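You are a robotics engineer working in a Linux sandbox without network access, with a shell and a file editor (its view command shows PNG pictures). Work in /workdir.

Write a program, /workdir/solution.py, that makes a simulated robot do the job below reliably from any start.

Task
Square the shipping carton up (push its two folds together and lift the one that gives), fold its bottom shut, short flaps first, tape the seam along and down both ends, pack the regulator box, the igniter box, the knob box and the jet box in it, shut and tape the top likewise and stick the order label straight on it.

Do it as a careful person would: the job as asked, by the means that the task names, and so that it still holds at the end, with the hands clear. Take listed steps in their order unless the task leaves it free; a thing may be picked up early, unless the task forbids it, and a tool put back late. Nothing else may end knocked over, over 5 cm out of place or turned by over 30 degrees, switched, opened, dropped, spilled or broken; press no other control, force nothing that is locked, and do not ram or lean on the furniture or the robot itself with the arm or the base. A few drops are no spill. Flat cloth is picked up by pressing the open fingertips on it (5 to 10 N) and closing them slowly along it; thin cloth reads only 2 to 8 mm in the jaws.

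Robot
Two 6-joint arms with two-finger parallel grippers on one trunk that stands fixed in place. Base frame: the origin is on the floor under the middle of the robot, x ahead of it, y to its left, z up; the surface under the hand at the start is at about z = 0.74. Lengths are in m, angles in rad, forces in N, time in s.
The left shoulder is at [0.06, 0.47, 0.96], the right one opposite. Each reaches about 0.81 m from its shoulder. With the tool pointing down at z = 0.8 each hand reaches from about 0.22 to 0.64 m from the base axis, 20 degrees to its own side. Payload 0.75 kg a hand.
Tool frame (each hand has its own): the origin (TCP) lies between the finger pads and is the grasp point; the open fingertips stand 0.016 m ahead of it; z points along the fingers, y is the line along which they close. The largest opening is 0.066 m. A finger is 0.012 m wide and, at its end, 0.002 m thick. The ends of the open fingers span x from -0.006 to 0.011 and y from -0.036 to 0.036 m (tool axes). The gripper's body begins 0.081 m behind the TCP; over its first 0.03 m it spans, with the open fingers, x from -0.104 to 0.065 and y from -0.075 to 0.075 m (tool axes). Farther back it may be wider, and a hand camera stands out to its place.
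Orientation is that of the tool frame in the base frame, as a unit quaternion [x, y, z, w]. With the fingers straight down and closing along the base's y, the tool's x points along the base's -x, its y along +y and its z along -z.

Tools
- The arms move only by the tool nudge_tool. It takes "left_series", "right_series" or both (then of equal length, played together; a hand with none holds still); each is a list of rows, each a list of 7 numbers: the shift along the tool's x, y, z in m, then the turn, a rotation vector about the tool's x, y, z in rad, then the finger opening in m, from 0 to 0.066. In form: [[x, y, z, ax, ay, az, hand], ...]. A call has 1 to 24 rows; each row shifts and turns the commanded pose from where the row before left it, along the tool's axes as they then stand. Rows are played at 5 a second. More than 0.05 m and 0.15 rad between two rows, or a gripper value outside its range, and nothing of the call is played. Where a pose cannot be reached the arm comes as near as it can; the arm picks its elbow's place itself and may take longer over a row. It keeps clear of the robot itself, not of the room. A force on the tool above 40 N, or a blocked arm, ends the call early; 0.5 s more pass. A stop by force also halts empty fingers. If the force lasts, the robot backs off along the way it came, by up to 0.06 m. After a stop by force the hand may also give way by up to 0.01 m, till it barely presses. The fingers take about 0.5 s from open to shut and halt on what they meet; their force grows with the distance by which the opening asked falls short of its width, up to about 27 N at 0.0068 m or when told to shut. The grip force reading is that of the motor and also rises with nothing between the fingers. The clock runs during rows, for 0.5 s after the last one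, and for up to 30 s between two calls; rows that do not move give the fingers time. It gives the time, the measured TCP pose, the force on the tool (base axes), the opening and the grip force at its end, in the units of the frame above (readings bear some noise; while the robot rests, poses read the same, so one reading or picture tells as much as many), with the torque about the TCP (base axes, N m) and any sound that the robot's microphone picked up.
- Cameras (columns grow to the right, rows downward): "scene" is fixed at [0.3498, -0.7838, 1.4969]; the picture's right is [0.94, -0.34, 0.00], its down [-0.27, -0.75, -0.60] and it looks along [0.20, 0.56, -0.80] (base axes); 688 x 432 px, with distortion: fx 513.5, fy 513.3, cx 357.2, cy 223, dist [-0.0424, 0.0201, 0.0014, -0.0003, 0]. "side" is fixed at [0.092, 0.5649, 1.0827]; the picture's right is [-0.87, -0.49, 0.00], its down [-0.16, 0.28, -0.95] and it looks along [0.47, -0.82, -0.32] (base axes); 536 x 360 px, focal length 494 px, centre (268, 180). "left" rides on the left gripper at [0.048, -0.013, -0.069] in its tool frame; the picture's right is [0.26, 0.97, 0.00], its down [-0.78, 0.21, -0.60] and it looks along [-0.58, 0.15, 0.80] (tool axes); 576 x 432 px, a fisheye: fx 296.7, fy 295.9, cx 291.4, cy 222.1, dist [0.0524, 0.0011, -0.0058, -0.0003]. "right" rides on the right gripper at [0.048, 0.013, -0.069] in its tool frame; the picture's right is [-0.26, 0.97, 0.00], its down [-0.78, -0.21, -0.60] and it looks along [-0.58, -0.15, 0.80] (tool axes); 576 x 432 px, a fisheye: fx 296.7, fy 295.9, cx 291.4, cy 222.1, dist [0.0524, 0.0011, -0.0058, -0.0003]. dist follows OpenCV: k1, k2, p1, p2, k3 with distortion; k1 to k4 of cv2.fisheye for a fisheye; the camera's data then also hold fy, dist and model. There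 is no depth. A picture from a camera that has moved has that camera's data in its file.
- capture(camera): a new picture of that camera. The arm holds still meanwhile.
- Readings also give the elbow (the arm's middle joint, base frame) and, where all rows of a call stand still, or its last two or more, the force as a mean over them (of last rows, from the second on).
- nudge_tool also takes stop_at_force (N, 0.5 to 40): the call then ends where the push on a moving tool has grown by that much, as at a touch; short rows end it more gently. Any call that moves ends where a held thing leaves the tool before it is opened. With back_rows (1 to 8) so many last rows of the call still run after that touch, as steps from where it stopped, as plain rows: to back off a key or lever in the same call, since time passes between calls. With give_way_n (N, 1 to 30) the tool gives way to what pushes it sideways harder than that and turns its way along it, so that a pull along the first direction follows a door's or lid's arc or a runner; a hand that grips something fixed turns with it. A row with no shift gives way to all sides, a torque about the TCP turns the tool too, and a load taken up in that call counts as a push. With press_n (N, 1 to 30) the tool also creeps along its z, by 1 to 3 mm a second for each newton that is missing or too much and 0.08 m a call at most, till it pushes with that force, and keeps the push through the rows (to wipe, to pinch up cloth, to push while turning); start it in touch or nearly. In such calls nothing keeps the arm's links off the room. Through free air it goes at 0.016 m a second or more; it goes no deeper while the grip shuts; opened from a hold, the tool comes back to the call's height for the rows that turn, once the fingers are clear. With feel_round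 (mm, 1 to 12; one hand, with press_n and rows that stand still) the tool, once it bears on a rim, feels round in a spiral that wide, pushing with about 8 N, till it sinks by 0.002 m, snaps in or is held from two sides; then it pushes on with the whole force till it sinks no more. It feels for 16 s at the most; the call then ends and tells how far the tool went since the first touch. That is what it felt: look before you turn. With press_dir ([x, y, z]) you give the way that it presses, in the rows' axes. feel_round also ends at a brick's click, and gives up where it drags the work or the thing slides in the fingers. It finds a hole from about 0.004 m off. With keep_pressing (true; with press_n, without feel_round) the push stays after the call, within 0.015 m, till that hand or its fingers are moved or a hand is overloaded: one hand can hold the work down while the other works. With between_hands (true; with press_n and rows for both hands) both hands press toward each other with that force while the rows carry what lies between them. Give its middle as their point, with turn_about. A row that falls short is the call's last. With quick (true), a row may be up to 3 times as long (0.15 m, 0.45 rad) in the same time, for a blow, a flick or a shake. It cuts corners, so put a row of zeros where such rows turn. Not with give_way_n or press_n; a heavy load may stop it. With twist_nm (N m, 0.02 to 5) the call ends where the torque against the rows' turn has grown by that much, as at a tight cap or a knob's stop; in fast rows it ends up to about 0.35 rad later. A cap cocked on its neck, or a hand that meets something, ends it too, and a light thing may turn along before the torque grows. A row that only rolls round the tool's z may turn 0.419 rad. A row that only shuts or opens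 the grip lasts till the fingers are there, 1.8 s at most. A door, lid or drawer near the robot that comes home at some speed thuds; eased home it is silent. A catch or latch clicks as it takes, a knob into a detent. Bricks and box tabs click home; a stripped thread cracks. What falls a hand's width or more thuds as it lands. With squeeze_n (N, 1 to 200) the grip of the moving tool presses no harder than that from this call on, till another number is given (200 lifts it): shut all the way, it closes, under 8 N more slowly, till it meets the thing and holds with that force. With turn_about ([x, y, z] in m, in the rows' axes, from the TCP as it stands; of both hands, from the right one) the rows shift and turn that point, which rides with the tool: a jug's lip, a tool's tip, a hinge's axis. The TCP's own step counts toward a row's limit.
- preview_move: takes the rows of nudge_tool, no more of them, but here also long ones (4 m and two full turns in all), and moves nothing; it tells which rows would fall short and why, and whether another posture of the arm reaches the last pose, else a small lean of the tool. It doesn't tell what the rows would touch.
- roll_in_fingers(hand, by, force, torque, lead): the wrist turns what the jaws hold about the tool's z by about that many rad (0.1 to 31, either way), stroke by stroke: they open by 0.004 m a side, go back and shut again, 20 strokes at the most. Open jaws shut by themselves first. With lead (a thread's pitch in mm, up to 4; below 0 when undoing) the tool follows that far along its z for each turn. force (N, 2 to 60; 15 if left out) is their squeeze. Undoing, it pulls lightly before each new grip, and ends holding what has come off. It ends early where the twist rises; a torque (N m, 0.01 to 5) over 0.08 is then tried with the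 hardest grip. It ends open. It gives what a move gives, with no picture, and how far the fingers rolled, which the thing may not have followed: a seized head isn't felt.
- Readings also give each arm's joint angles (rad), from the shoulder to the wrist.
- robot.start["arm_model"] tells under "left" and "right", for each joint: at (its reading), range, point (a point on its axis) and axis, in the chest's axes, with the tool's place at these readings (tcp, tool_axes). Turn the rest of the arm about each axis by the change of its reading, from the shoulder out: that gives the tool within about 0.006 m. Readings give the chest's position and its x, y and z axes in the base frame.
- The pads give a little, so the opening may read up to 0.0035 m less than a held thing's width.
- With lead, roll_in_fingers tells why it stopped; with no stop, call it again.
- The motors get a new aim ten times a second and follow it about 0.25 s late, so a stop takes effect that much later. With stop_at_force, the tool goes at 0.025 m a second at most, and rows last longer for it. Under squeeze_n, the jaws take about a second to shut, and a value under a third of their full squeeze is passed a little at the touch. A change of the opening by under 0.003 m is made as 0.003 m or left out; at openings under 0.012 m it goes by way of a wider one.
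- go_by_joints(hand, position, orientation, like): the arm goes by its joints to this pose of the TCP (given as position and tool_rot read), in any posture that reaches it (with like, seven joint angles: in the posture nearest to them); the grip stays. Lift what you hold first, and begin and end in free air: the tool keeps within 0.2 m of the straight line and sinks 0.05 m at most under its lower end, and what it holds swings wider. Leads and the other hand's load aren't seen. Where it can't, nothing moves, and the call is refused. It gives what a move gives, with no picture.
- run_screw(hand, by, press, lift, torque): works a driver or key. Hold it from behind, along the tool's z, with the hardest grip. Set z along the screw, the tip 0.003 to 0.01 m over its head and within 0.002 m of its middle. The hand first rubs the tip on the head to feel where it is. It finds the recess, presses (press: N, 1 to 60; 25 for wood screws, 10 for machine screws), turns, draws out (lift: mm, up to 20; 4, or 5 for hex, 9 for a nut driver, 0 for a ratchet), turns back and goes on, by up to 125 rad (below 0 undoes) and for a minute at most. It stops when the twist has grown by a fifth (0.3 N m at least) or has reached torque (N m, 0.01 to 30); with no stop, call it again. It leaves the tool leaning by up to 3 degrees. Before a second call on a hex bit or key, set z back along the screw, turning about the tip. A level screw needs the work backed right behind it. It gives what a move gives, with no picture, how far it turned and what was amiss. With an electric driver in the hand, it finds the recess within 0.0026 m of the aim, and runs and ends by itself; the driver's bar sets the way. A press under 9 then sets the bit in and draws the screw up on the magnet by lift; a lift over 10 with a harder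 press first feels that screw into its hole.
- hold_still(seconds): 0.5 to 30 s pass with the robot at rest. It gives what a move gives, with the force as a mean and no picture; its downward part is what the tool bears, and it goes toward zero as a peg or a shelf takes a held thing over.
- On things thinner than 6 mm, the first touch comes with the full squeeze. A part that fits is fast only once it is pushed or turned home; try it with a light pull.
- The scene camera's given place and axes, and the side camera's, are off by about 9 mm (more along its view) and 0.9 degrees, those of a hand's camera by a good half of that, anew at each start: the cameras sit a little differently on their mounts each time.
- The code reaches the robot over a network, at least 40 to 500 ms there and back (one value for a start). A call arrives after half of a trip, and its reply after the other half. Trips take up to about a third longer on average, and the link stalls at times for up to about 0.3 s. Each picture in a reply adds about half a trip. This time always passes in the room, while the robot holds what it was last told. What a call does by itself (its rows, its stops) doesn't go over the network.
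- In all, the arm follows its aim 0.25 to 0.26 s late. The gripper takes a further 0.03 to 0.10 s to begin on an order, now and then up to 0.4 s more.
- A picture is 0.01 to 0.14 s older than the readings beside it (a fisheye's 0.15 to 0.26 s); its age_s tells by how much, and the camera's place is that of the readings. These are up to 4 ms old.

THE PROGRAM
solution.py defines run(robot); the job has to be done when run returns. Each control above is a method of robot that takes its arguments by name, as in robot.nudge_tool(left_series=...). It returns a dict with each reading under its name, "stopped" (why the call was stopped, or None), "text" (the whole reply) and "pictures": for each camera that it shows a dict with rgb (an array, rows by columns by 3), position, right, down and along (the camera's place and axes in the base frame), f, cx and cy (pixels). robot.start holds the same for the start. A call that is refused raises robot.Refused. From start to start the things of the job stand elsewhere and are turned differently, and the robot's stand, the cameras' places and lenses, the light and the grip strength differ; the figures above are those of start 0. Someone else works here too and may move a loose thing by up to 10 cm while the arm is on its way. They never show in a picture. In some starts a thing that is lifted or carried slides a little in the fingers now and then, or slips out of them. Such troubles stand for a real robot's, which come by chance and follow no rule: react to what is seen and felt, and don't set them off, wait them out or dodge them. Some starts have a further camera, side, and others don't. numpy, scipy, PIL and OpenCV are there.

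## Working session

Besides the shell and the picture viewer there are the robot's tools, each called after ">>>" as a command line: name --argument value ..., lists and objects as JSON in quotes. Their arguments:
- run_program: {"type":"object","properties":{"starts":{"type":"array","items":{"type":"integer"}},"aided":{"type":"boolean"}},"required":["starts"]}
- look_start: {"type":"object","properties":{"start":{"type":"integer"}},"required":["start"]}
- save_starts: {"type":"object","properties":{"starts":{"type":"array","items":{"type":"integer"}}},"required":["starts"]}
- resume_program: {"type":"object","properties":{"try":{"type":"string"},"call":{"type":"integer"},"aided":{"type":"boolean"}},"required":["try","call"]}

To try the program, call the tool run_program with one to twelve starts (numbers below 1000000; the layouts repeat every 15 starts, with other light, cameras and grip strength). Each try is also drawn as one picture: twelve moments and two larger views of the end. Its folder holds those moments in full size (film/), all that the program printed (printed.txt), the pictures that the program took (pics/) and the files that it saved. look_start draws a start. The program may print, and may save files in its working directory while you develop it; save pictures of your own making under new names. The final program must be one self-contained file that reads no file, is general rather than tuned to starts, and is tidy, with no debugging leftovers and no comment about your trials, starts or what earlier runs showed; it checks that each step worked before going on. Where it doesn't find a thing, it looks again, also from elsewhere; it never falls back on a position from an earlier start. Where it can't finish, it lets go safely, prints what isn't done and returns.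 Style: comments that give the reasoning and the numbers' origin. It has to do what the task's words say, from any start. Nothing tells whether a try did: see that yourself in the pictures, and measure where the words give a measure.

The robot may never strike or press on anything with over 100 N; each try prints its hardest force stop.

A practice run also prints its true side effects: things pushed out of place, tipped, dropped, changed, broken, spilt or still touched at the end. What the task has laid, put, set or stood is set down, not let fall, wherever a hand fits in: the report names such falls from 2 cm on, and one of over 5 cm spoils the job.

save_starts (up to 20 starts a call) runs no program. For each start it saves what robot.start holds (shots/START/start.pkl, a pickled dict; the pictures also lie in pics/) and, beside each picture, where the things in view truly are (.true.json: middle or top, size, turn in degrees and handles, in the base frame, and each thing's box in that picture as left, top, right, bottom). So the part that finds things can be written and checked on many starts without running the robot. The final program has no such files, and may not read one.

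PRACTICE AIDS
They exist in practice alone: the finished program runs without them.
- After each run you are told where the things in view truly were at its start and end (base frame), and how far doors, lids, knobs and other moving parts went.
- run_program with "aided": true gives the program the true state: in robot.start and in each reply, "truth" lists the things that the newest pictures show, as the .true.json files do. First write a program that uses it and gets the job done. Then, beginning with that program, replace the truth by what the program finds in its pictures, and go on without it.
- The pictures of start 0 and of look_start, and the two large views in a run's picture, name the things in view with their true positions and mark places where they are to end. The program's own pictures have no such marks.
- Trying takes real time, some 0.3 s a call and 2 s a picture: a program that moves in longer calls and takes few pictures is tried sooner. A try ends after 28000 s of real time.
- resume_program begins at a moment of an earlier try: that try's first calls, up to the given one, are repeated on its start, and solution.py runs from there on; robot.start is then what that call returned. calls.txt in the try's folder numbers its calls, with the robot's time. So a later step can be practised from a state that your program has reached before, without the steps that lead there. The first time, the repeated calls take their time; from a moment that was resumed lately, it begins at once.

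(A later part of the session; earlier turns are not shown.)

```bash
cd /workdir; cat src/b_vision.py
```

```text
# ------------------------------------------------------------------ vision
# Only the hand cameras are used: they can be put wherever the view is good.
# Each thing is a model of known size whose outline is fitted to colour edges.

def soft(x):
    return 1 / (1 + np.exp(-np.clip(x, -30, 30)))


def tones(rgb):
    """Log ratios R/G and G/B, which shade leaves alone, and the log brightness."""
    c = np.log(rgb + 4)
    return np.stack([c[..., 0] - c[..., 1], c[..., 1] - c[..., 2], c.max(-1)], -1)


def sample(image, pixels):
    """Interpolated values at any array of pixel places; zero outside the picture."""
    flat = pixels.reshape(-1, 2).astype(np.float32)
    sheet = np.resize(flat, (len(flat) // 1000 + 1, 1000, 2))
    values = cv2.remap(image, sheet, None, cv2.INTER_LINEAR).reshape(-1, *image.shape[2:])
    return values[:len(flat)].reshape(*pixels.shape[:-1], *image.shape[2:])


def grid(xs, ys, z):
    return np.stack(np.broadcast_arrays(np.asarray(xs)[:, None], np.asarray(ys)[None, :], z), -1)


# Colours as log ratios (R/G, G/B) less those of the table top, which takes out the
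# light and the camera's cast, each with the distance it may stray off that hue.
COLOURS = {"card": (0.18, 0.16, 0.07), "tape": (0.37, 0.70, 0.13), "paper": (-0.05, -0.18, 0.07),
           "blue": (-0.22, -0.50, 0.12), "red": (0.65, 0.07, 0.13), "green": (-0.36, 0.09, 0.12),
           "yellow": (0.12, 0.58, 0.10)}


class Shot:
    """A picture from a hand's fisheye camera, with the joint angles it was taken at."""

    def __init__(self, arm, picture):
        self.arm, self.q = arm, arm.q.copy()
        self.focal = np.array([picture["f"], picture["fy"]])
        self.centre = np.array([picture["cx"], picture["cy"]])
        self.dist = picture["dist"]
        U, _, V = np.linalg.svd(np.column_stack([picture[k] for k in ("right", "down", "along")]))
        p, R = forward(arm.side, self.q)
        self.mount = R.T @ (picture["position"] - p), R.T @ U @ V
        self.slack = np.zeros(3)
        self.rgb = cv2.GaussianBlur(picture["rgb"].astype(np.float32), (0, 0), 0.8)
        tone = tones(cv2.GaussianBlur(self.rgb, (0, 0), 0.8))
        self.tone = tone - self.table_tone(tone).astype(np.float32)
        # The robot is nearly black: less than 0.4 of the table's brightness.
        self.lit = soft((self.tone[..., 2] + 0.9) / 0.08)
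        self.maps = {}

    def table_tone(self, tone):
        """Tone of the table top, the brightest yellowish surface in the working area."""
        seen = sample(tone, self.pixels(grid(np.arange(0.31, 0.62, 0.005), np.arange(-0.6, 0.25, 0.005), TABLE)))
        seen = seen[seen[..., 2] > 3.5]
        known = self.arm.table_tone
        if known is not None:
            seen = seen[np.linalg.norm(seen[:, :2] - known[:2], axis=1) < 0.1]
            if len(seen) < 300:
                return np.append(known[:2], np.percentile(tone[..., 2], 95))
        if not len(seen):
            raise Trouble("the table is not in view")
        green = seen[:, 2] - np.maximum(seen[:, 0], 0)
        found = np.median(seen[green >= np.percentile(green, 85 if known is None else 50)], axis=0)
        if known is None:
            self.arm.table_tone = found
        return found

    def camera(self):
        """True place and axes of the camera, by the arm's calibration."""
        p, R = forward(self.arm.side, self.q + self.arm.offset)
        error = self.arm.mount_error
        return p + R @ (self.mount[0] + error[3:]), rot(self.slack) @ R @ rot(error[:3]) @ self.mount[1]

    def bent(self, angle):
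        k, a = self.dist, np.minimum(angle**2, 2.2)
        return angle * (1 + a * (k[0] + a * (k[1] + a * (k[2] + a * k[3]))))

    def pixels(self, points):
        p, R = self.camera()
        v = (points - p) @ R
        r = np.hypot(v[..., 0], v[..., 1]) + 1e-12
        return v[..., :2] * (self.bent(np.arctan2(r, v[..., 2])) / r)[..., None] * self.focal + self.centre

    def rays(self, pixels):
        m = (pixels - self.centre) / self.focal
        r = np.linalg.norm(m, axis=-1, keepdims=True) + 1e-12
        angles = np.linspace(0, 1.6, 200)
        a = np.interp(r, self.bent(angles), angles)
        return np.concatenate([m / r * np.sin(a), np.cos(a)], -1) @ self.camera()[1].T

    def colour(self, name):
        """For each pixel, how surely (0 to 1) it has this colour."""
        if name not in self.maps:
            a, b, bright = np.moveaxis(self.tone, -1, 0)
            if name == "table":
                like = soft((0.07 - np.hypot(a, b)) / 0.012) * soft((bright + 0.7) / 0.08)
            else:
                ca, cb, stray = COLOURS[name]
                size = np.hypot(ca, cb)
                along, off = (a * ca + b * cb) / size**2, np.abs(a * cb - b * ca) / size
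                floor = {"paper": -0.45, "tape": -1.8}.get(name, -1.3)
                like = (soft((along - 0.5) / 0.1) * soft((stray * (1 + 0.5 * np.maximum(along, 0)) - off) / 0.015)
                        * soft((bright - floor) / 0.08))
            self.maps[name] = like.astype(np.float32)
        return self.maps[name]

    def share(self, name, points):
        """Of those points that the robot does not hide: the share with this colour, and their count."""
        pixels = self.pixels(points)
        seen = sample(self.lit, pixels) > 0.5
        return (sample(self.colour(name), pixels)[seen] > 0.5).mean() if seen.any() else 0.0, seen.sum()

    def outline(self, thing, pose=None):
        """Which of a thing's edge points lie on its outline here, their pixels and outward normals."""
        rim = self.pixels(thing.rim(pose))
        mask = np.zeros(self.lit.shape, np.uint8)
        for face in np.round(np.clip(rim, -2000, 2000) * 8).astype(np.int32):
            cv2.fillPoly(mask, [face.reshape(-1, 2)], 255, shift=3)
        along = np.gradient(rim, axis=2)
        normal = (along / (np.linalg.norm(along, axis=-1, keepdims=True) + 1e-9))[..., ::-1] * [1, -1]
        ahead, behind = sample(mask, rim + 2 * normal) > 127, sample(mask, rim - 2 * normal) > 127
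        good = (ahead != behind) & (rim > 4).all(-1) & (rim < np.array(mask.shape[::-1]) - 5).all(-1)
        good[:, :, [0, -1]] = False
        index, rim = np.flatnonzero(good), rim.reshape(-1, 2)
        index = index[np.unique(np.round(rim[index] / 4), axis=0, return_index=True)[1]]
        return index, rim[index], np.where(ahead[..., None], -normal, normal).reshape(-1, 2)[index]

    def straddle(self, thing, width, pose=None):
        """Points (2, n, 3) that lie 'width' inside and outside a thing's outline; 60 pairs at the most."""
        index, pixels, normals = self.outline(thing, pose)
        thin = slice(None, None, len(index) // 60 + 1)
        points = thing.rim(pose).reshape(-1, 3)[index[thin]]
        out = self.rays(pixels[thin] + normals[thin]) - self.rays(pixels[thin])
        out *= width / np.linalg.norm(out, axis=1, keepdims=True)
        return np.array([points - out, points + out])

    def contrast(self, thing, pairs):
        """For sets of such points: the share of pairs with the thing's colour inside and another outside."""
        if pairs.shape[2] < 8:
            return np.zeros(len(pairs))
        pixels, own = self.pixels(pairs), self.colour(thing.colour)
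        other = (1 - own) * (1 if thing.colour == "paper" else self.lit)
        return (sample(own, pixels[:, 0]) * sample(other, pixels[:, 1])).sum(1) / max(pairs.shape[2], 30)

    def edges(self, thing, pixels, normals, reach):
        """Along each normal: the offset in pixels at which the thing's colour ends, and how clearly."""
        steps, rows = np.arange(-reach - 5, reach + 6), np.arange(len(pixels))
        line = pixels[:, None] + normals[:, None] * steps[:, None]
        own, rgb = sample(self.colour(thing.colour), line), sample(self.rgb, line)

        def mean(values, first, last):
            return np.mean([values[:, 5 + d:6 + d + 2 * reach] for d in range(first, last + 1)], axis=0)

        jump = mean(rgb, -3, -2) - mean(rgb, 2, 3)
        size = np.linalg.norm(jump, axis=-1)
        score = mean(own, -4, -2) * (1 - mean(own, 2, 5)) * size / (size + 10) * (1 - 0.3 * (steps[5:-5] / reach)**2)
        if thing.colour != "paper":  # An edge against black is a finger, except on the black label feeder.
            score *= mean(sample(self.lit, line), 3, 5)
        best = score.argmax(1)
        profile = np.einsum("nkc,nc->nk", rgb[rows[:, None], best[:, None] + np.arange(1, 10)], jump[rows, best])
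        slope = np.maximum(-np.diff(profile), 0)**3 + 1e-9
        return steps[5 + best] + slope @ (np.arange(8) - 3.5) / slope.sum(1), score[rows, best]


class Thing:
    """A model made of flat faces. Its pose is x, y, a heading in degrees and any further shape values."""

    def __init__(self, name, colour, shape, pose, z=TABLE, detail=12, bulk=np.zeros((0, 4, 3))):
        self.name, self.colour, self.shape, self.z, self.detail = name, colour, shape, z, detail
        self.pose, self.bulk = np.array(pose, float), bulk   # bulk: parts of other colours

    @property
    def centre(self):
        return level(self.pose, self.z)

    @property
    def axes(self):
        return turn(Z, self.pose[2])

    def faces(self, pose=None):
        pose = self.pose if pose is None else pose
        return self.shape(*pose[3:]) @ turn(Z, pose[2]).T + level(pose, self.z)

    def solid(self):
        return np.concatenate([self.faces(), self.bulk @ self.axes.T + self.centre])

    def rim(self, pose=None):
        faces, s = self.faces(pose), np.linspace(0, 1, self.detail)[:, None]
        return faces[:, :, None] * (1 - s) + np.roll(faces, -1, 1)[:, :, None] * s


def seek(shots, thing, span, swing, step):
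    """Try poses within 'span' and 'swing' of the present one and keep the one with the best contrast."""
    radius = np.linalg.norm(thing.shape(*thing.pose[3:])[..., :2], axis=-1).max()
    shifts = np.arange(-round(span / step), round(span / step) + 1) * step
    shifts = grid(shifts, shifts, 0).reshape(-1, 1, 1, 3)
    best, start = (0, thing.pose), thing.pose
    for angle in np.linspace(-swing, swing, 2 * int(np.ceil(np.radians(swing) * radius / step)) + 1):
        pose = start + np.eye(len(start))[2] * angle
        score = sum(shot.contrast(thing, shot.straddle(thing, 0.8 * step, pose) + shifts) for shot in shots)
        if score.max() > best[0]:
            best = score.max(), pose + np.pad(shifts[score.argmax(), 0, 0, :2], (0, len(pose) - 2))
    thing.pose = best[1]
    return best[0]


def align(shot, things):
    """Turn a camera whose arm is not yet calibrated (it may be 7 degrees off) onto the known things."""
    place, axes = shot.camera()
    tilts = np.radians(np.arange(-7, 7.1))
    turns = np.array(list(product(tilts, tilts, tilts[1::2]))) @ axes.T
    matrices = Rotation.from_rotvec(turns).as_matrix()[:, None]
    score = sum(shot.contrast(t, place + (shot.straddle(t, 0.016 * np.linalg.norm(t.centre - place)) - place) @ matrices)
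                for t in things)
    if np.max(score) > 0.3:
        shot.slack[:] = turns[score.argmax()]
    return np.max(score) > 0.3


def adjust(pairs, unknowns, reaches=(8, 4, 3)):
    """Move the unknowns until each thing's outline lies on the edges in its shots.

    pairs: (shot, thing). unknowns: (array to change in place, its likely value, its spread).
    Returns for each pair the count of points that fit and the count that the robot does not hide."""
    slots = [(array, i, np.broadcast_to(likely, array.shape)[i], np.broadcast_to(spread, array.shape)[i])
             for array, likely, spread in unknowns for i in range(len(array))]
    for reach in reaches:
        rows, misfit, tally = [np.eye(len(slots))], [[(a[i] - likely) / spread for a, i, likely, spread in slots]], []
        for shot, thing in pairs:
            index, pixels, normals = shot.outline(thing)
            if len(index) < 8:
                tally.append((0, 0))
                continue
            offset, clear = shot.edges(thing, pixels, normals, reach)
            fits = (clear > 0.2) & (np.abs(offset) < 2)
            tally.append((fits.sum(), (fits | (sample(shot.lit, pixels - 3 * normals) > 0.5)).sum()))
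            # Errors of neighbouring points go together, so each counts as good to 3 pixels only.
            weight = np.sqrt(clear * (clear > 0.2) / (1 + (3 * offset / reach)**2)) / 3
            slopes = np.zeros((len(index), len(slots)))
            for j, (array, i, _, spread) in enumerate(slots):
                if any(array is a for a in (thing.pose, shot.slack, shot.arm.offset, shot.arm.mount_error)):
                    array[i] += 1e-3 * spread
                    slopes[:, j] = ((shot.pixels(thing.rim().reshape(-1, 3)[index]) - pixels) * normals).sum(1) / 1e-3
                    array[i] -= 1e-3 * spread
            rows.append(slopes * weight[:, None])
            misfit.append(-offset * weight)
        change = np.linalg.lstsq(np.vstack(rows), -np.concatenate(misfit), rcond=None)[0]
        for (array, i, _, spread), d in zip(slots, change):
            array[i] += d * spread
    return np.array(tally)


def loose(thing):
    """A thing's pose as an unknown for adjust(), hardly tied to its present value."""
    return thing.pose, thing.pose.copy(), [0.03, 0.03, 15, 4, 6, 6, 6, 6][:len(thing.pose)]


def refine(shots, thing, reaches=(8, 4, 3)):
    """Fit a thing's pose. Returns the share of its visible outline that fits, and how many points do."""
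    fits, shown = adjust([(shot, thing) for shot in shots], [loose(thing)], reaches).sum(0)
    return fits / max(shown, 1), fits


def find(shots, thing, zone, swing):
    """Look for a thing anywhere in a zone (x from, to, y from, to): where its colour is densest,
    the outline is tried. Returns what refine() gives for the best place."""
    faces = thing.shape(*thing.pose[3:])
    low, high = faces.min((0, 1)), faces.max((0, 1))
    size, middle, start = (high - low)[:2].min(), (low + high) / 2, thing.pose.copy()
    points = grid(np.arange(*zone[:2], 0.005), np.arange(*zone[2:], 0.005), thing.z + middle[2])
    votes = sum(sample(shot.colour(thing.colour), shot.pixels(points)) for shot in shots)
    votes = cv2.GaussianBlur(votes, (0, 0), 0.35 * size / 0.005, borderType=cv2.BORDER_CONSTANT)
    best = (0, 0), start
    for _ in range(3):
        peak = points.reshape(-1, 3)[votes.argmax()]
        if votes.max() < 0.08 or best[0][0] > 0.7:
            break
        votes[np.linalg.norm(points - peak, axis=-1) < 0.6 * size] = 0
        thing.pose = np.append((peak - turn(Z, start[2]) @ middle)[:2], start[2:])
        step = np.clip(size / 16, 0.004, 0.012)
        seek(shots, thing, 5 * step, swing, step)
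        best = max(best, (refine(shots, thing, (12, 8, 4, 3) if step > 0.006 else (6, 4, 3)), thing.pose.copy()), key=lambda b: b[0][0] * b[0][1])
    thing.pose = best[1]
    return best[0]


def calibrate(shots, things, slack):
    """Fit the arms' joint offsets, their cameras' mounts and the things' poses to all shots at once.

    The spreads are the robot's stated errors. Each shot may turn by 'slack' (rad) on its own account."""
    arms = list(dict.fromkeys(shot.arm for shot in shots))
    unknowns = ([(arm.offset, 0, np.radians([0.7, 0.5, 0.5, 2.5, 2.5, 2.5])) for arm in arms]
                + [(arm.mount_error, 0, [0.008] * 3 + [0.0035] * 3) for arm in arms]
                + [(shot.slack, 0, slack) for shot in shots if slack] + [loose(thing) for thing in things])
    return adjust(list(product(shots, things)), unknowns, (10, 6) if slack > 0.005 else (5, 3)).reshape(len(shots), -1, 2)
```

```bash
cd /workdir; RUN=087_start13 dev/lg 'heard|gun |TEST|TOP|OFF' 170 | head -70; RUN=086_start13 dev/lg 'heard|gun |roller' 170 | head -40
```

```text
 gun roller [-108 10 43] believed [-110 11 40] lean -15 tilt 4.9 yaw 0.6 twist [0 0 -1] F [10 4 -2]
 gun roller [-109 1 48] believed [-110 1 46] lean -15 tilt 0.1 yaw -0.5 twist [0 0 -1] F [-10 -4 -8]
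TEST -24 -0.11 -0.11 0.006
 heard: rip
 gun 22.7 roller [-134 4 -43] believed [-127 1 -38] lean -19 tilt 1.2 yaw 0.0 twist [1 1 3] F [14 0 -4]
 gun 22.9 roller [-133 1 -15] believed [-125 0 -10] lean -19 tilt 1.1 yaw -0.8 twist [0 1 3] F [4 -3 -9]
 heard: rip
TOP
 heard: rip
OFF
 heard: snap
TEST -24 -0.11 -0.085 0.006
 heard: rip
 gun 23.2 roller [-134 11 -53] believed [-123 0 -40] lean -18 tilt 4.1 yaw 0.9 twist [0 4 4] F [15 0 -4]
 heard: rip
 gun 25.4 roller [-133 3 -35] believed [-103 -1 -12] lean -11 tilt 1.8 yaw -0.7 twist [0 2 10] F [10 -1 -6]
TOP
 heard: rip
OFF
 heard: snap
 gun roller [-102 7 36] believed [-108 6 37] lean -15 tilt 2.9 yaw -0.2 twist [0 0 -1] F [-7 -2 -6]
 gun roller [-102 8 43] believed [-109 9 43] lean -15 tilt 2.0 yaw -0.2 twist [0 0 -1] F [-9 -4 -9]
 gun roller [-108 -3 42] believed [-110 -2 40] lean -14 tilt -0.1 yaw -0.9 twist [0 0 -1] F [1 1 -1]
TEST -8 -0.11 -0.11 0.006
 gun 22.2 roller [-134 -2 -40] believed [-127 0 -40] lean -4 tilt 1.0 yaw -0.8 twist [0 1 2] F [13 2 -2]
 gun 22.6 roller [-133 -3 -11] believed [-123 -3 -10] lean -3 tilt 0.8 yaw -0.6 twist [0 1 3] F [3 -3 -9]
TOP
 heard: rip
OFF
 heard: snap
TEST -8 -0.11 -0.085 0.006
 gun 22.4 roller [-132 4 -42] believed [-126 -1 -40] lean -4 tilt 2.9 yaw -0.6 twist [0 3 2] F [13 2 -2]
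 heard: rip
 gun 24.2 roller [-133 -4 -17] believed [-105 -2 -12] lean 2 tilt 0.3 yaw -2.5 twist [-1 1 8] F [4 -3 -9]
TOP
 heard: rip
OFF
 heard: snap
 gun roller [-105 8 43] believed [-112 9 43] lean -15 tilt 2.9 yaw 0.4 twist [0 0 -1] F [-9 -4 -9]
 gun roller [-100 -3 44] believed [-108 -5 39] lean -16 tilt -0.2 yaw -1.0 twist [0 1 -2] F [3 2 -1]
TEST 4 -0.11 -0.1 0.006
 gun 22.1 roller [-134 -3 -37] believed [-125 -3 -38] lean 8 tilt 0.8 yaw -0.4 twist [1 2 2] F [12 3 0]
 gun 22.9 roller [-133 -1 -10] believed [-116 -6 -10] lean 11 tilt 1.7 yaw 0.2 twist [1 3 5] F [3 -2 -10]
TOP
OFF
TEST -38 -0.11 -0.11 0.006
 roller 10 -3 seam -2 tilt 5.4 0.9 46 0.25
 gun roller [-108 12 43] believed [-110 11 39] lean -15 tilt 5.0 yaw 0.3 twist [0 0 -1] F [8 4 -2]
 roller -1 3 seam -2 tilt 0.0 0.94 47 0.25
 gun roller [-107 1 49] believed [-109 1 50] lean -15 tilt 0.1 yaw -0.8 twist [0 0 -1] F [-7 -3 -6]
 gun roller [-149 1 30] believed [-151 1 28] lean -23 tilt 0.1 yaw -0.8 twist [0 0 -1] F [-12 -2 -8]
 heard: rip
 gun roller [-135 1 -49] believed [-125 -2 -41] lean -18 tilt 1.0 yaw -0.2 twist [0 1 4] F [14 0 -3]
 gun roller [-136 -2 -23] believed [-123 -4 -13] lean -17 tilt 0.2 yaw -0.7 twist [0 1 5] F [3 -2 -9]
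 gun roller [-109 5 22] believed [-112 0 24] lean -15 tilt 1.2 yaw 0.0 twist [0 2 -1] F [11 4 -1]
 heard: snap, rip
 gun roller [-102 8 13] believed [-106 5 15] lean -10 tilt 3.0 yaw 0.2 twist [0 1 -1] F [9 2 6]
 heard: rip, rip, rip
 gun roller [-44 11 13] believed [-48 5 16] lean 1 tilt 3.8 yaw 0.1 twist [0 1 -1] F [8 5 6]
 roller 8 2 seam -2 tilt 3.2 0.88 50 0.92
 heard: rip, rip
 gun roller [25 9 13] believed [21 5 15] lean 8 tilt 3.7 yaw 0.3 twist [1 1 -1] F [6 6 6]
 heard: rip, rip
 gun roller [98 -1 11] believed [94 6 14] lean 18 tilt -0.0 yaw -1.1 twist [0 -2 0] F [0 -6 4]
 heard: rip
 gun roller [139 -15 -7] believed [134 -1 -5] lean 20 tilt -4.1 yaw 1.4 twist [1 -4 -1] F [-1 -9 -6]
 gun roller [163 -14 -9] believed [158 2 -6] lean 57 tilt -2.0 yaw 3.8 twist [1 -5 -1] F [3 -11 -5]
 gun roller [137 -15 -19] believed [129 1 -10] lean 54 tilt -1.1 yaw 4.4 twist [2 -6 -3] F [-5 14 -4]
 gun roller [138 -16 -56] believed [126 1 -43] lean 52 tilt -1.1 yaw 5.2 twist [2 -6 -5] F [-3 4 -1]
 gun roller [182 -6 -52] believed [171 2 -50] lean 6 tilt -2.1 yaw -0.1 twist [1 -2 -3] F [1 10 -1]
 heard: snap
 gun roller [251 -6 -56] believed [242 -3 -51] lean 7 tilt -1.0 yaw -0.8 twist [0 -1 -2] F [0 -9 -6]
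```

```bash
cd /workdir; cat src/i_boxes.py src/j_label.py; cat dev/build
```

```text
# ---------------------------------------------------------------- the boxes

# Two stacks on the seam's line, clear of the left short flap's swing (which comes within 0.04 of the middle).
# For each box: its place along the seam, the box below, and whether it lies across the seam.
PACKING = {"regulator box": (-0.065, None, 0), "igniter box": (-0.066, "regulator box", 0),
           "knob box": (0.014, None, 0), "jet box": (0.008, "knob box", 1)}


def box_grip(box, quarter, tilt, slide=0.0):
    """A grip on a box's upper 20 mm, as a tool pose in the box's own axes. The hand leans by 'tilt' toward its bulky side."""
    a = heading(90 * quarter)
    point = Z * max(box.size[2] - 0.02, 0.01) + a * slide
    return tipped(point, frame(-Z * cos(tilt) - a * sin(tilt), left_of(a), a))


def box_grips(box):
    """All grips that the jaws are wide enough for, the plainest first."""
    grips = [(abs(tilt) / 60 + abs(slide) * 20, box_grip(box, quarter, tilt, slide))
             for quarter, tilt, slide in product(range(4), (0, 15, -15, 30, -30, 45, -45), (0, 0.022, -0.022))
             if box.size[1 - quarter % 2] < 0.06 and abs(slide) < box.size[quarter % 2] / 2 - 0.015]
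    return [grip for _, grip in sorted(grips, key=lambda g: g[0])]


def holding(grip, pose, z=TABLE):
    """The hand's pose while it holds a box at a pose."""
    return level(pose, z) + turn(Z, pose[2]) @ grip[0], turn(Z, pose[2]) @ grip[1]


def way_to(grip, pose):
    """The hand's way down to a box on the table. It runs along the fingers, and so also under the label."""
    end = holding(grip, pose)
    return [offset(end, Z * 0.015, 0.085), offset(end, Z * 0.015), end]


def usable(arm, way, faces, least=0.008):
    """Whether the open hand can follow a way, with its wrist bent forward, and keeps clear of some faces."""
    return arm.reaches(way) and min(clearance(hand_balls(pose, OPEN), faces) for pose in way) > least


def surroundings(rig, *skip):
    """Faces of all but the table top and the things to skip."""
    return rig.faces(*skip)[1:]


def packing_ways(rig, box, carton):
    """Grips for packing a box, each with the hand's way down into the carton, the roomiest first.
    The jaws shut across the seam, for the hand is narrow enough only that way."""
    along, below, across = PACKING[box.name]
    z = TABLE + 2 * CARD + (BOXES[below][1][2] if below else 0)
    found = []
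    for half_turn, lean in product((0, 180), range(5, 41, 5)):
        grip = box_grip(box, across, lean * cos(half_turn))
        end = holding(grip, [*carton.at(along)[:2], carton.pose[2] + half_turn - 90 * across], z)
        way = [offset(end, level(-0.35 * along * carton.t, 0.955 - z)), offset(end, Z * 0.03), end]
        if rig.left.reaches(way):
            room = min(clearance(hand_balls(pose, OPEN)[:len(BODY)], carton.faces()) for pose in through(way))
            found.append((room, grip, way))
    found.sort(key=lambda entry: -entry[0])
    return [(grip, way) for room, grip, way in found if room > min(0.01, found[0][0] - 0.001)]


def take_box(rig, arm, box, grip):
    """Pick a box up. The last look, from just above it, takes out what the arm's calibration leaves."""
    rig.approach(arm, [(0, way_to(grip, box.pose), None)], OPEN)
    planned = box.pose.copy()
    if not locate([rig.look(arm)], box) or np.linalg.norm(box.pose[:2] - planned[:2]) > 0.02:
        raise Trouble(f"the {box.name} is not where it was")
    box.pose[2] = planned[2] + wrap(box.pose[2] - planned[2], box.symmetry)
    way = way_to(grip, box.pose)
    rig.go({arm: offset(way[1], back=0.025)}, exact=True)
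    rig.follow({arm: through([arm.aim] + way[1:], 0.008)})
    width, ends = np.abs(grip[1][:, 1] @ box.size), (box.size[0] - box.size[1]) / 2
    rig.grasp(arm, box.name, width - 0.006, width + 0.004,
              [[*(grip[1].T @ ([x, 0, box.size[2] / 2] - grip[0])), 0.033] for x in (-ends, ends)])
    del rig.things[box.name]
    rig.follow({arm: through(way[::-1], 0.012)})


def put_box(rig, arm, box, way):
    """Set the held box down at the end of a way and withdraw along it."""
    rig.approach(arm, [(0, way, None)], 0)
    rig.go({arm: way[0]}, exact=True)
    rig.go({arm: way[1]}, 0.012, exact=True)
    rig.go({arm: offset(way[2], -Z * 0.002)}, 0.004, [arm])
    rig.state(box.name)  #D
    rig.release(arm, arm.gap + 0.016)
    rig.follow({arm: through(way[::-1], 0.012)})


def packable(rig, box, pose, ways, faces, least=0.005):
    """Of the packing ways, one whose grip the left hand can take on a box at a pose: that pose
    (a box looks alike from several sides), the grip and the way. None if there is none."""
    for (grip, way), spin in product(ways, range(0, 360, box.symmetry)):
        if usable(rig.left, way_to(grip, pose + [0, 0, spin]), faces, least):
            return pose + [0, 0, spin], grip, way
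    return None


def new_place(rig, arm, box, near, good):
    """A move (arm, box, grip, pose) to the free spot nearest to 'near' that is good(pose), or None."""
    faces = surroundings(rig, box)
    grips = [grip for grip in box_grips(box) if usable(arm, way_to(grip, box.pose), faces, 0.005)]
    spots = np.array(list(product(np.arange(rig.front + 0.03, 0.63, 0.015), np.arange(-0.03, rig.edge - 0.02, 0.015), range(0, 180, 30))))
    for pose in sorted(spots, key=lambda p: np.linalg.norm(p[:2] - near[:2])) if grips else ():
        foot = box.rim(pose)[0, :, ::3].reshape(-1, 3)
        if (foot[:, 0].min() > rig.front + 0.005 and foot[:, 1].max() < rig.edge - 0.005
                and clearance(np.pad(foot + Z * 0.01, ((0, 0), (0, 1))), faces) > 0.016 and good(pose)):
            for grip, spin in product(grips, range(0, 360, box.symmetry)):
                if usable(arm, way_to(grip, pose + [0, 0, spin]), faces):
                    return arm, box, grip, pose + [0, 0, spin]
    return None


def move_box(rig, arm, box, grip, pose):
    log("park", box.name, arm.side, box.pose, "->", pose)  #D
    rig.rest(rig.other(arm))
    take_box(rig, arm, box, grip)
    put_box(rig, arm, box, way_to(grip, pose))
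    box.pose, rig.things[box.name] = pose, box
    locate([rig.look(arm)], box)


def arrangement(rig, boxes, carton, keep_out):
    """Moves after which the boxes lie clear of some balls and can be packed in their order.
    Where the table is crowded, the nearest spots may lead to a dead end; then others are drawn by lot."""
    ways = {box: packing_ways(rig, box, carton) for box in boxes}
    start, lots = [box.pose for box in boxes], np.random.default_rng(0)

    def ready(box, pose, margin):
        if clearance(keep_out, box.faces(pose)) < margin:
            return False
        faces = np.concatenate([surroundings(rig, rig.things["carton"], *boxes[:boxes.index(box) + 1]), carton.faces()])
        return all(packable(rig, box, pose + [0, 0, miss * margin], ways[box], faces, 0.005 + margin) for miss in (0, -600, 600))

    def moves(waiting, near):
        for box in waiting:
            yield new_place(rig, rig.left, box, near(box), lambda pose: ready(box, pose, 0.005))
        for box in waiting:   # What the left hand cannot get at, the right one passes over.
            faces = surroundings(rig, box)
            if not any(usable(rig.left, way_to(grip, box.pose), faces, 0.005) for grip in box_grips(box)):
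                yield new_place(rig, rig.right, box, box.pose, lambda pose: usable(rig.left, way_to(box_grip(box, 0, 15), pose), faces, 0.015))
        for box in boxes:   # A box that is well placed may still be in another's way.
            if box not in waiting:
                yield new_place(rig, rig.left, box, near(box), lambda pose: np.linalg.norm((pose - box.pose)[:2]) > 0.06 and ready(box, pose, 0.005))

    for attempt in range(12):
        plan = []
        for _ in range(8):
            waiting = [box for box in (lots.permutation(boxes) if attempt else boxes) if not ready(box, box.pose, 0)]
            move = waiting and next(filter(None, moves(waiting, lambda box: box.pose[:2] + lots.normal(0, 0.1 * (attempt > 0), 2))), None)
            if not move:
                break
            plan.append(move)
            move[1].pose = move[3]
        for box, pose in zip(boxes, start):
            box.pose = pose
        log("arrangement", attempt, len(plan), len(waiting))  #D
        if not waiting:
            return plan
    raise Trouble("the boxes cannot be laid ready")


def make_room(rig):
    """Move the boxes that lie where the carton or the hands will go."""
    place = squaring_place(rig)
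    lean = squaring_lean(rig, place)
    rims = [flat_carton(pose).rim()[..., ::2, :] for pose in np.linspace(rig.things["carton"].pose, place, 4)]
    keep_out = np.vstack([[[*level(centre, TABLE + 0.02), 0.165] for centre in (PIVOT, station(rig))],
                          np.pad(np.reshape(rims, (-1, 3)), ((0, 0), (0, 1)), constant_values=0.015),
                          hand_balls(stop_pose(place, lean, 30, OPEN), OPEN) + [0, 0, 0, 0.012],
                          hand_balls(stop_pose(place, lean, 52, 0), 0) + [0, 0, 0, 0.012]])
    carton = Carton(True, station(rig), COURSE, 90, (-22, 0, -22, 0))
    for move in arrangement(rig, [rig.things[name] for name in BOXES], carton, keep_out):
        move_box(rig, *move)


def pack(rig):
    arm, carton = rig.left, rig.things["carton"]
    for name in PACKING:
        box = rig.things[name]
        boxes = [rig.things[name] for name in PACKING if name in rig.things]
        for move in arrangement(rig, boxes, carton, np.array([[0, 0, 0, 0.0]])):
            move_box(rig, *move)
        rig.rest(rig.right)
        how = packable(rig, box, box.pose, packing_ways(rig, box, carton), surroundings(rig, box), 0.002)
        if not how:
            raise Trouble(f"the {name} cannot be packed from where it lies")
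        box.pose, grip, way = how
        take_box(rig, arm, box, grip)
        put_box(rig, arm, box, way)
    examine(rig, carton)


# ---------------------------------------------------------------- the label

def label_pose(point, course, pitch, side):
    """The left fingertips at a point, one over the other, pointing along a heading and down by 'pitch'."""
    return tipped(point, frame(heading(course) * cos(pitch) - Z * sin(pitch), Z * side))


def stick_label(rig):
    """Pinch the end that sticks out of the feeder, and lay the label beside the seam, parallel to it."""
    carton, label, (left, right) = rig.things["carton"], rig.things["label"], rig.arms
    sight(rig, left, label)
    target, u = carton.at(0, 0.044), -carton.t

    def taking(slant, side):
        a = label.axes[:, 0]
        end = label_pose(label.centre - a * (LABEL_HALF[0] - 0.016) - Z * 0.002, label.pose[2] + slant, 15, side)
        return [offset(end, Z * 0.08, 0.06), offset(end, -Z * 0.007, 0.05), end, offset(end, Z * 0.03 - a * 0.03), offset(end, Z * 0.13 - a * 0.06)]

    def laying(slant, side):
        # The label droops by 30 degrees, so its far end lands first; the hand then draws it out flat.
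        return [label_pose(target - u * back + Z * up, bearing(u) + slant, 22, side)
                for up, back in ((0.11, 0.026), (0.05, 0.026), (0.025, 0.036), (0.008, 0.04))]

    def dab(along, across, up, axes=None):
        return tipped(target + u * along + carton.v * across + Z * up, pressing if axes is None else axes)

    options = []
    for slant, side in product((0, -15, 15, -30, -45, -60), (1, -1)):
        room = min(clearance(hand_balls(pose, 0.03)[:len(BODY)], rig.faces(label)) for pose in taking(slant, side))
        options.append((abs(slant) / 100 + 100 * max(0, 0.015 - room), taking(slant, side) + laying(slant, side), (slant, side)))
    rolls = {roll: frame(-Z + carton.v * 0.6 - u * 0.15, turn(Z, roll) @ u) for roll in (0, -30, 30, 180, 150, -150)}
    pressing = rig.approach(right, [(abs(sin(roll)), [dab(0.06, -0.05, 0.14, R), dab(0.04, 0.022, 0, R), dab(-0.05, 0.022, 0, R)], R)
                                    for roll, R in rolls.items()], 0)
    how = rig.approach(left, options, 0.03)
    log("label", how)  #D
    way = taking(*how)
    rig.go({left: way[1]}, exact=True)
    rig.go({left: way[2]}, 0.008, exact=True)
    rig.jaws({left: 0})
    rig.follow({left: through(way[2:], 0.006)})
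    way = laying(*how)
    rig.go({left: way[0]}, exact=True)
    rig.go({left: way[1]}, 0.01, exact=True)
    rig.follow({left: through(way[1:], 0.005)}, [left])
    rig.go({right: dab(0.04, 0, 0.03)}, exact=True)
    rig.go({right: dab(0.04, 0, -0.015)}, 0.005, [right])
    rig.jaws({left: 0.008})
    away = -heading(bearing(u) + how[0])
    rig.follow({left: through([left.aim] + [offset(left.aim, away * far + Z * up) for far, up in ((0.02, 0), (0.06, 0.01), (0.12, 0.08))], 0.005)})
    for along, across in product((0.04, 0, -0.042), (-0.022, 0.022)):
        rig.follow({right: through([right.aim, offset(right.aim, Z * 0.03), dab(along, across, 0.015), dab(along, across, -0.015)], 0.008)}, [right])
    rig.shift({right: Z * 0.1})
    rig.state()  #D
    rig.rest(*rig.arms)


#!/bin/bash
# build [extra files]: development build with debug lines
cd /workdir; cat src/[a-y]_*.py "$@" > solution.py; python3 -m py_compile solution.py
```

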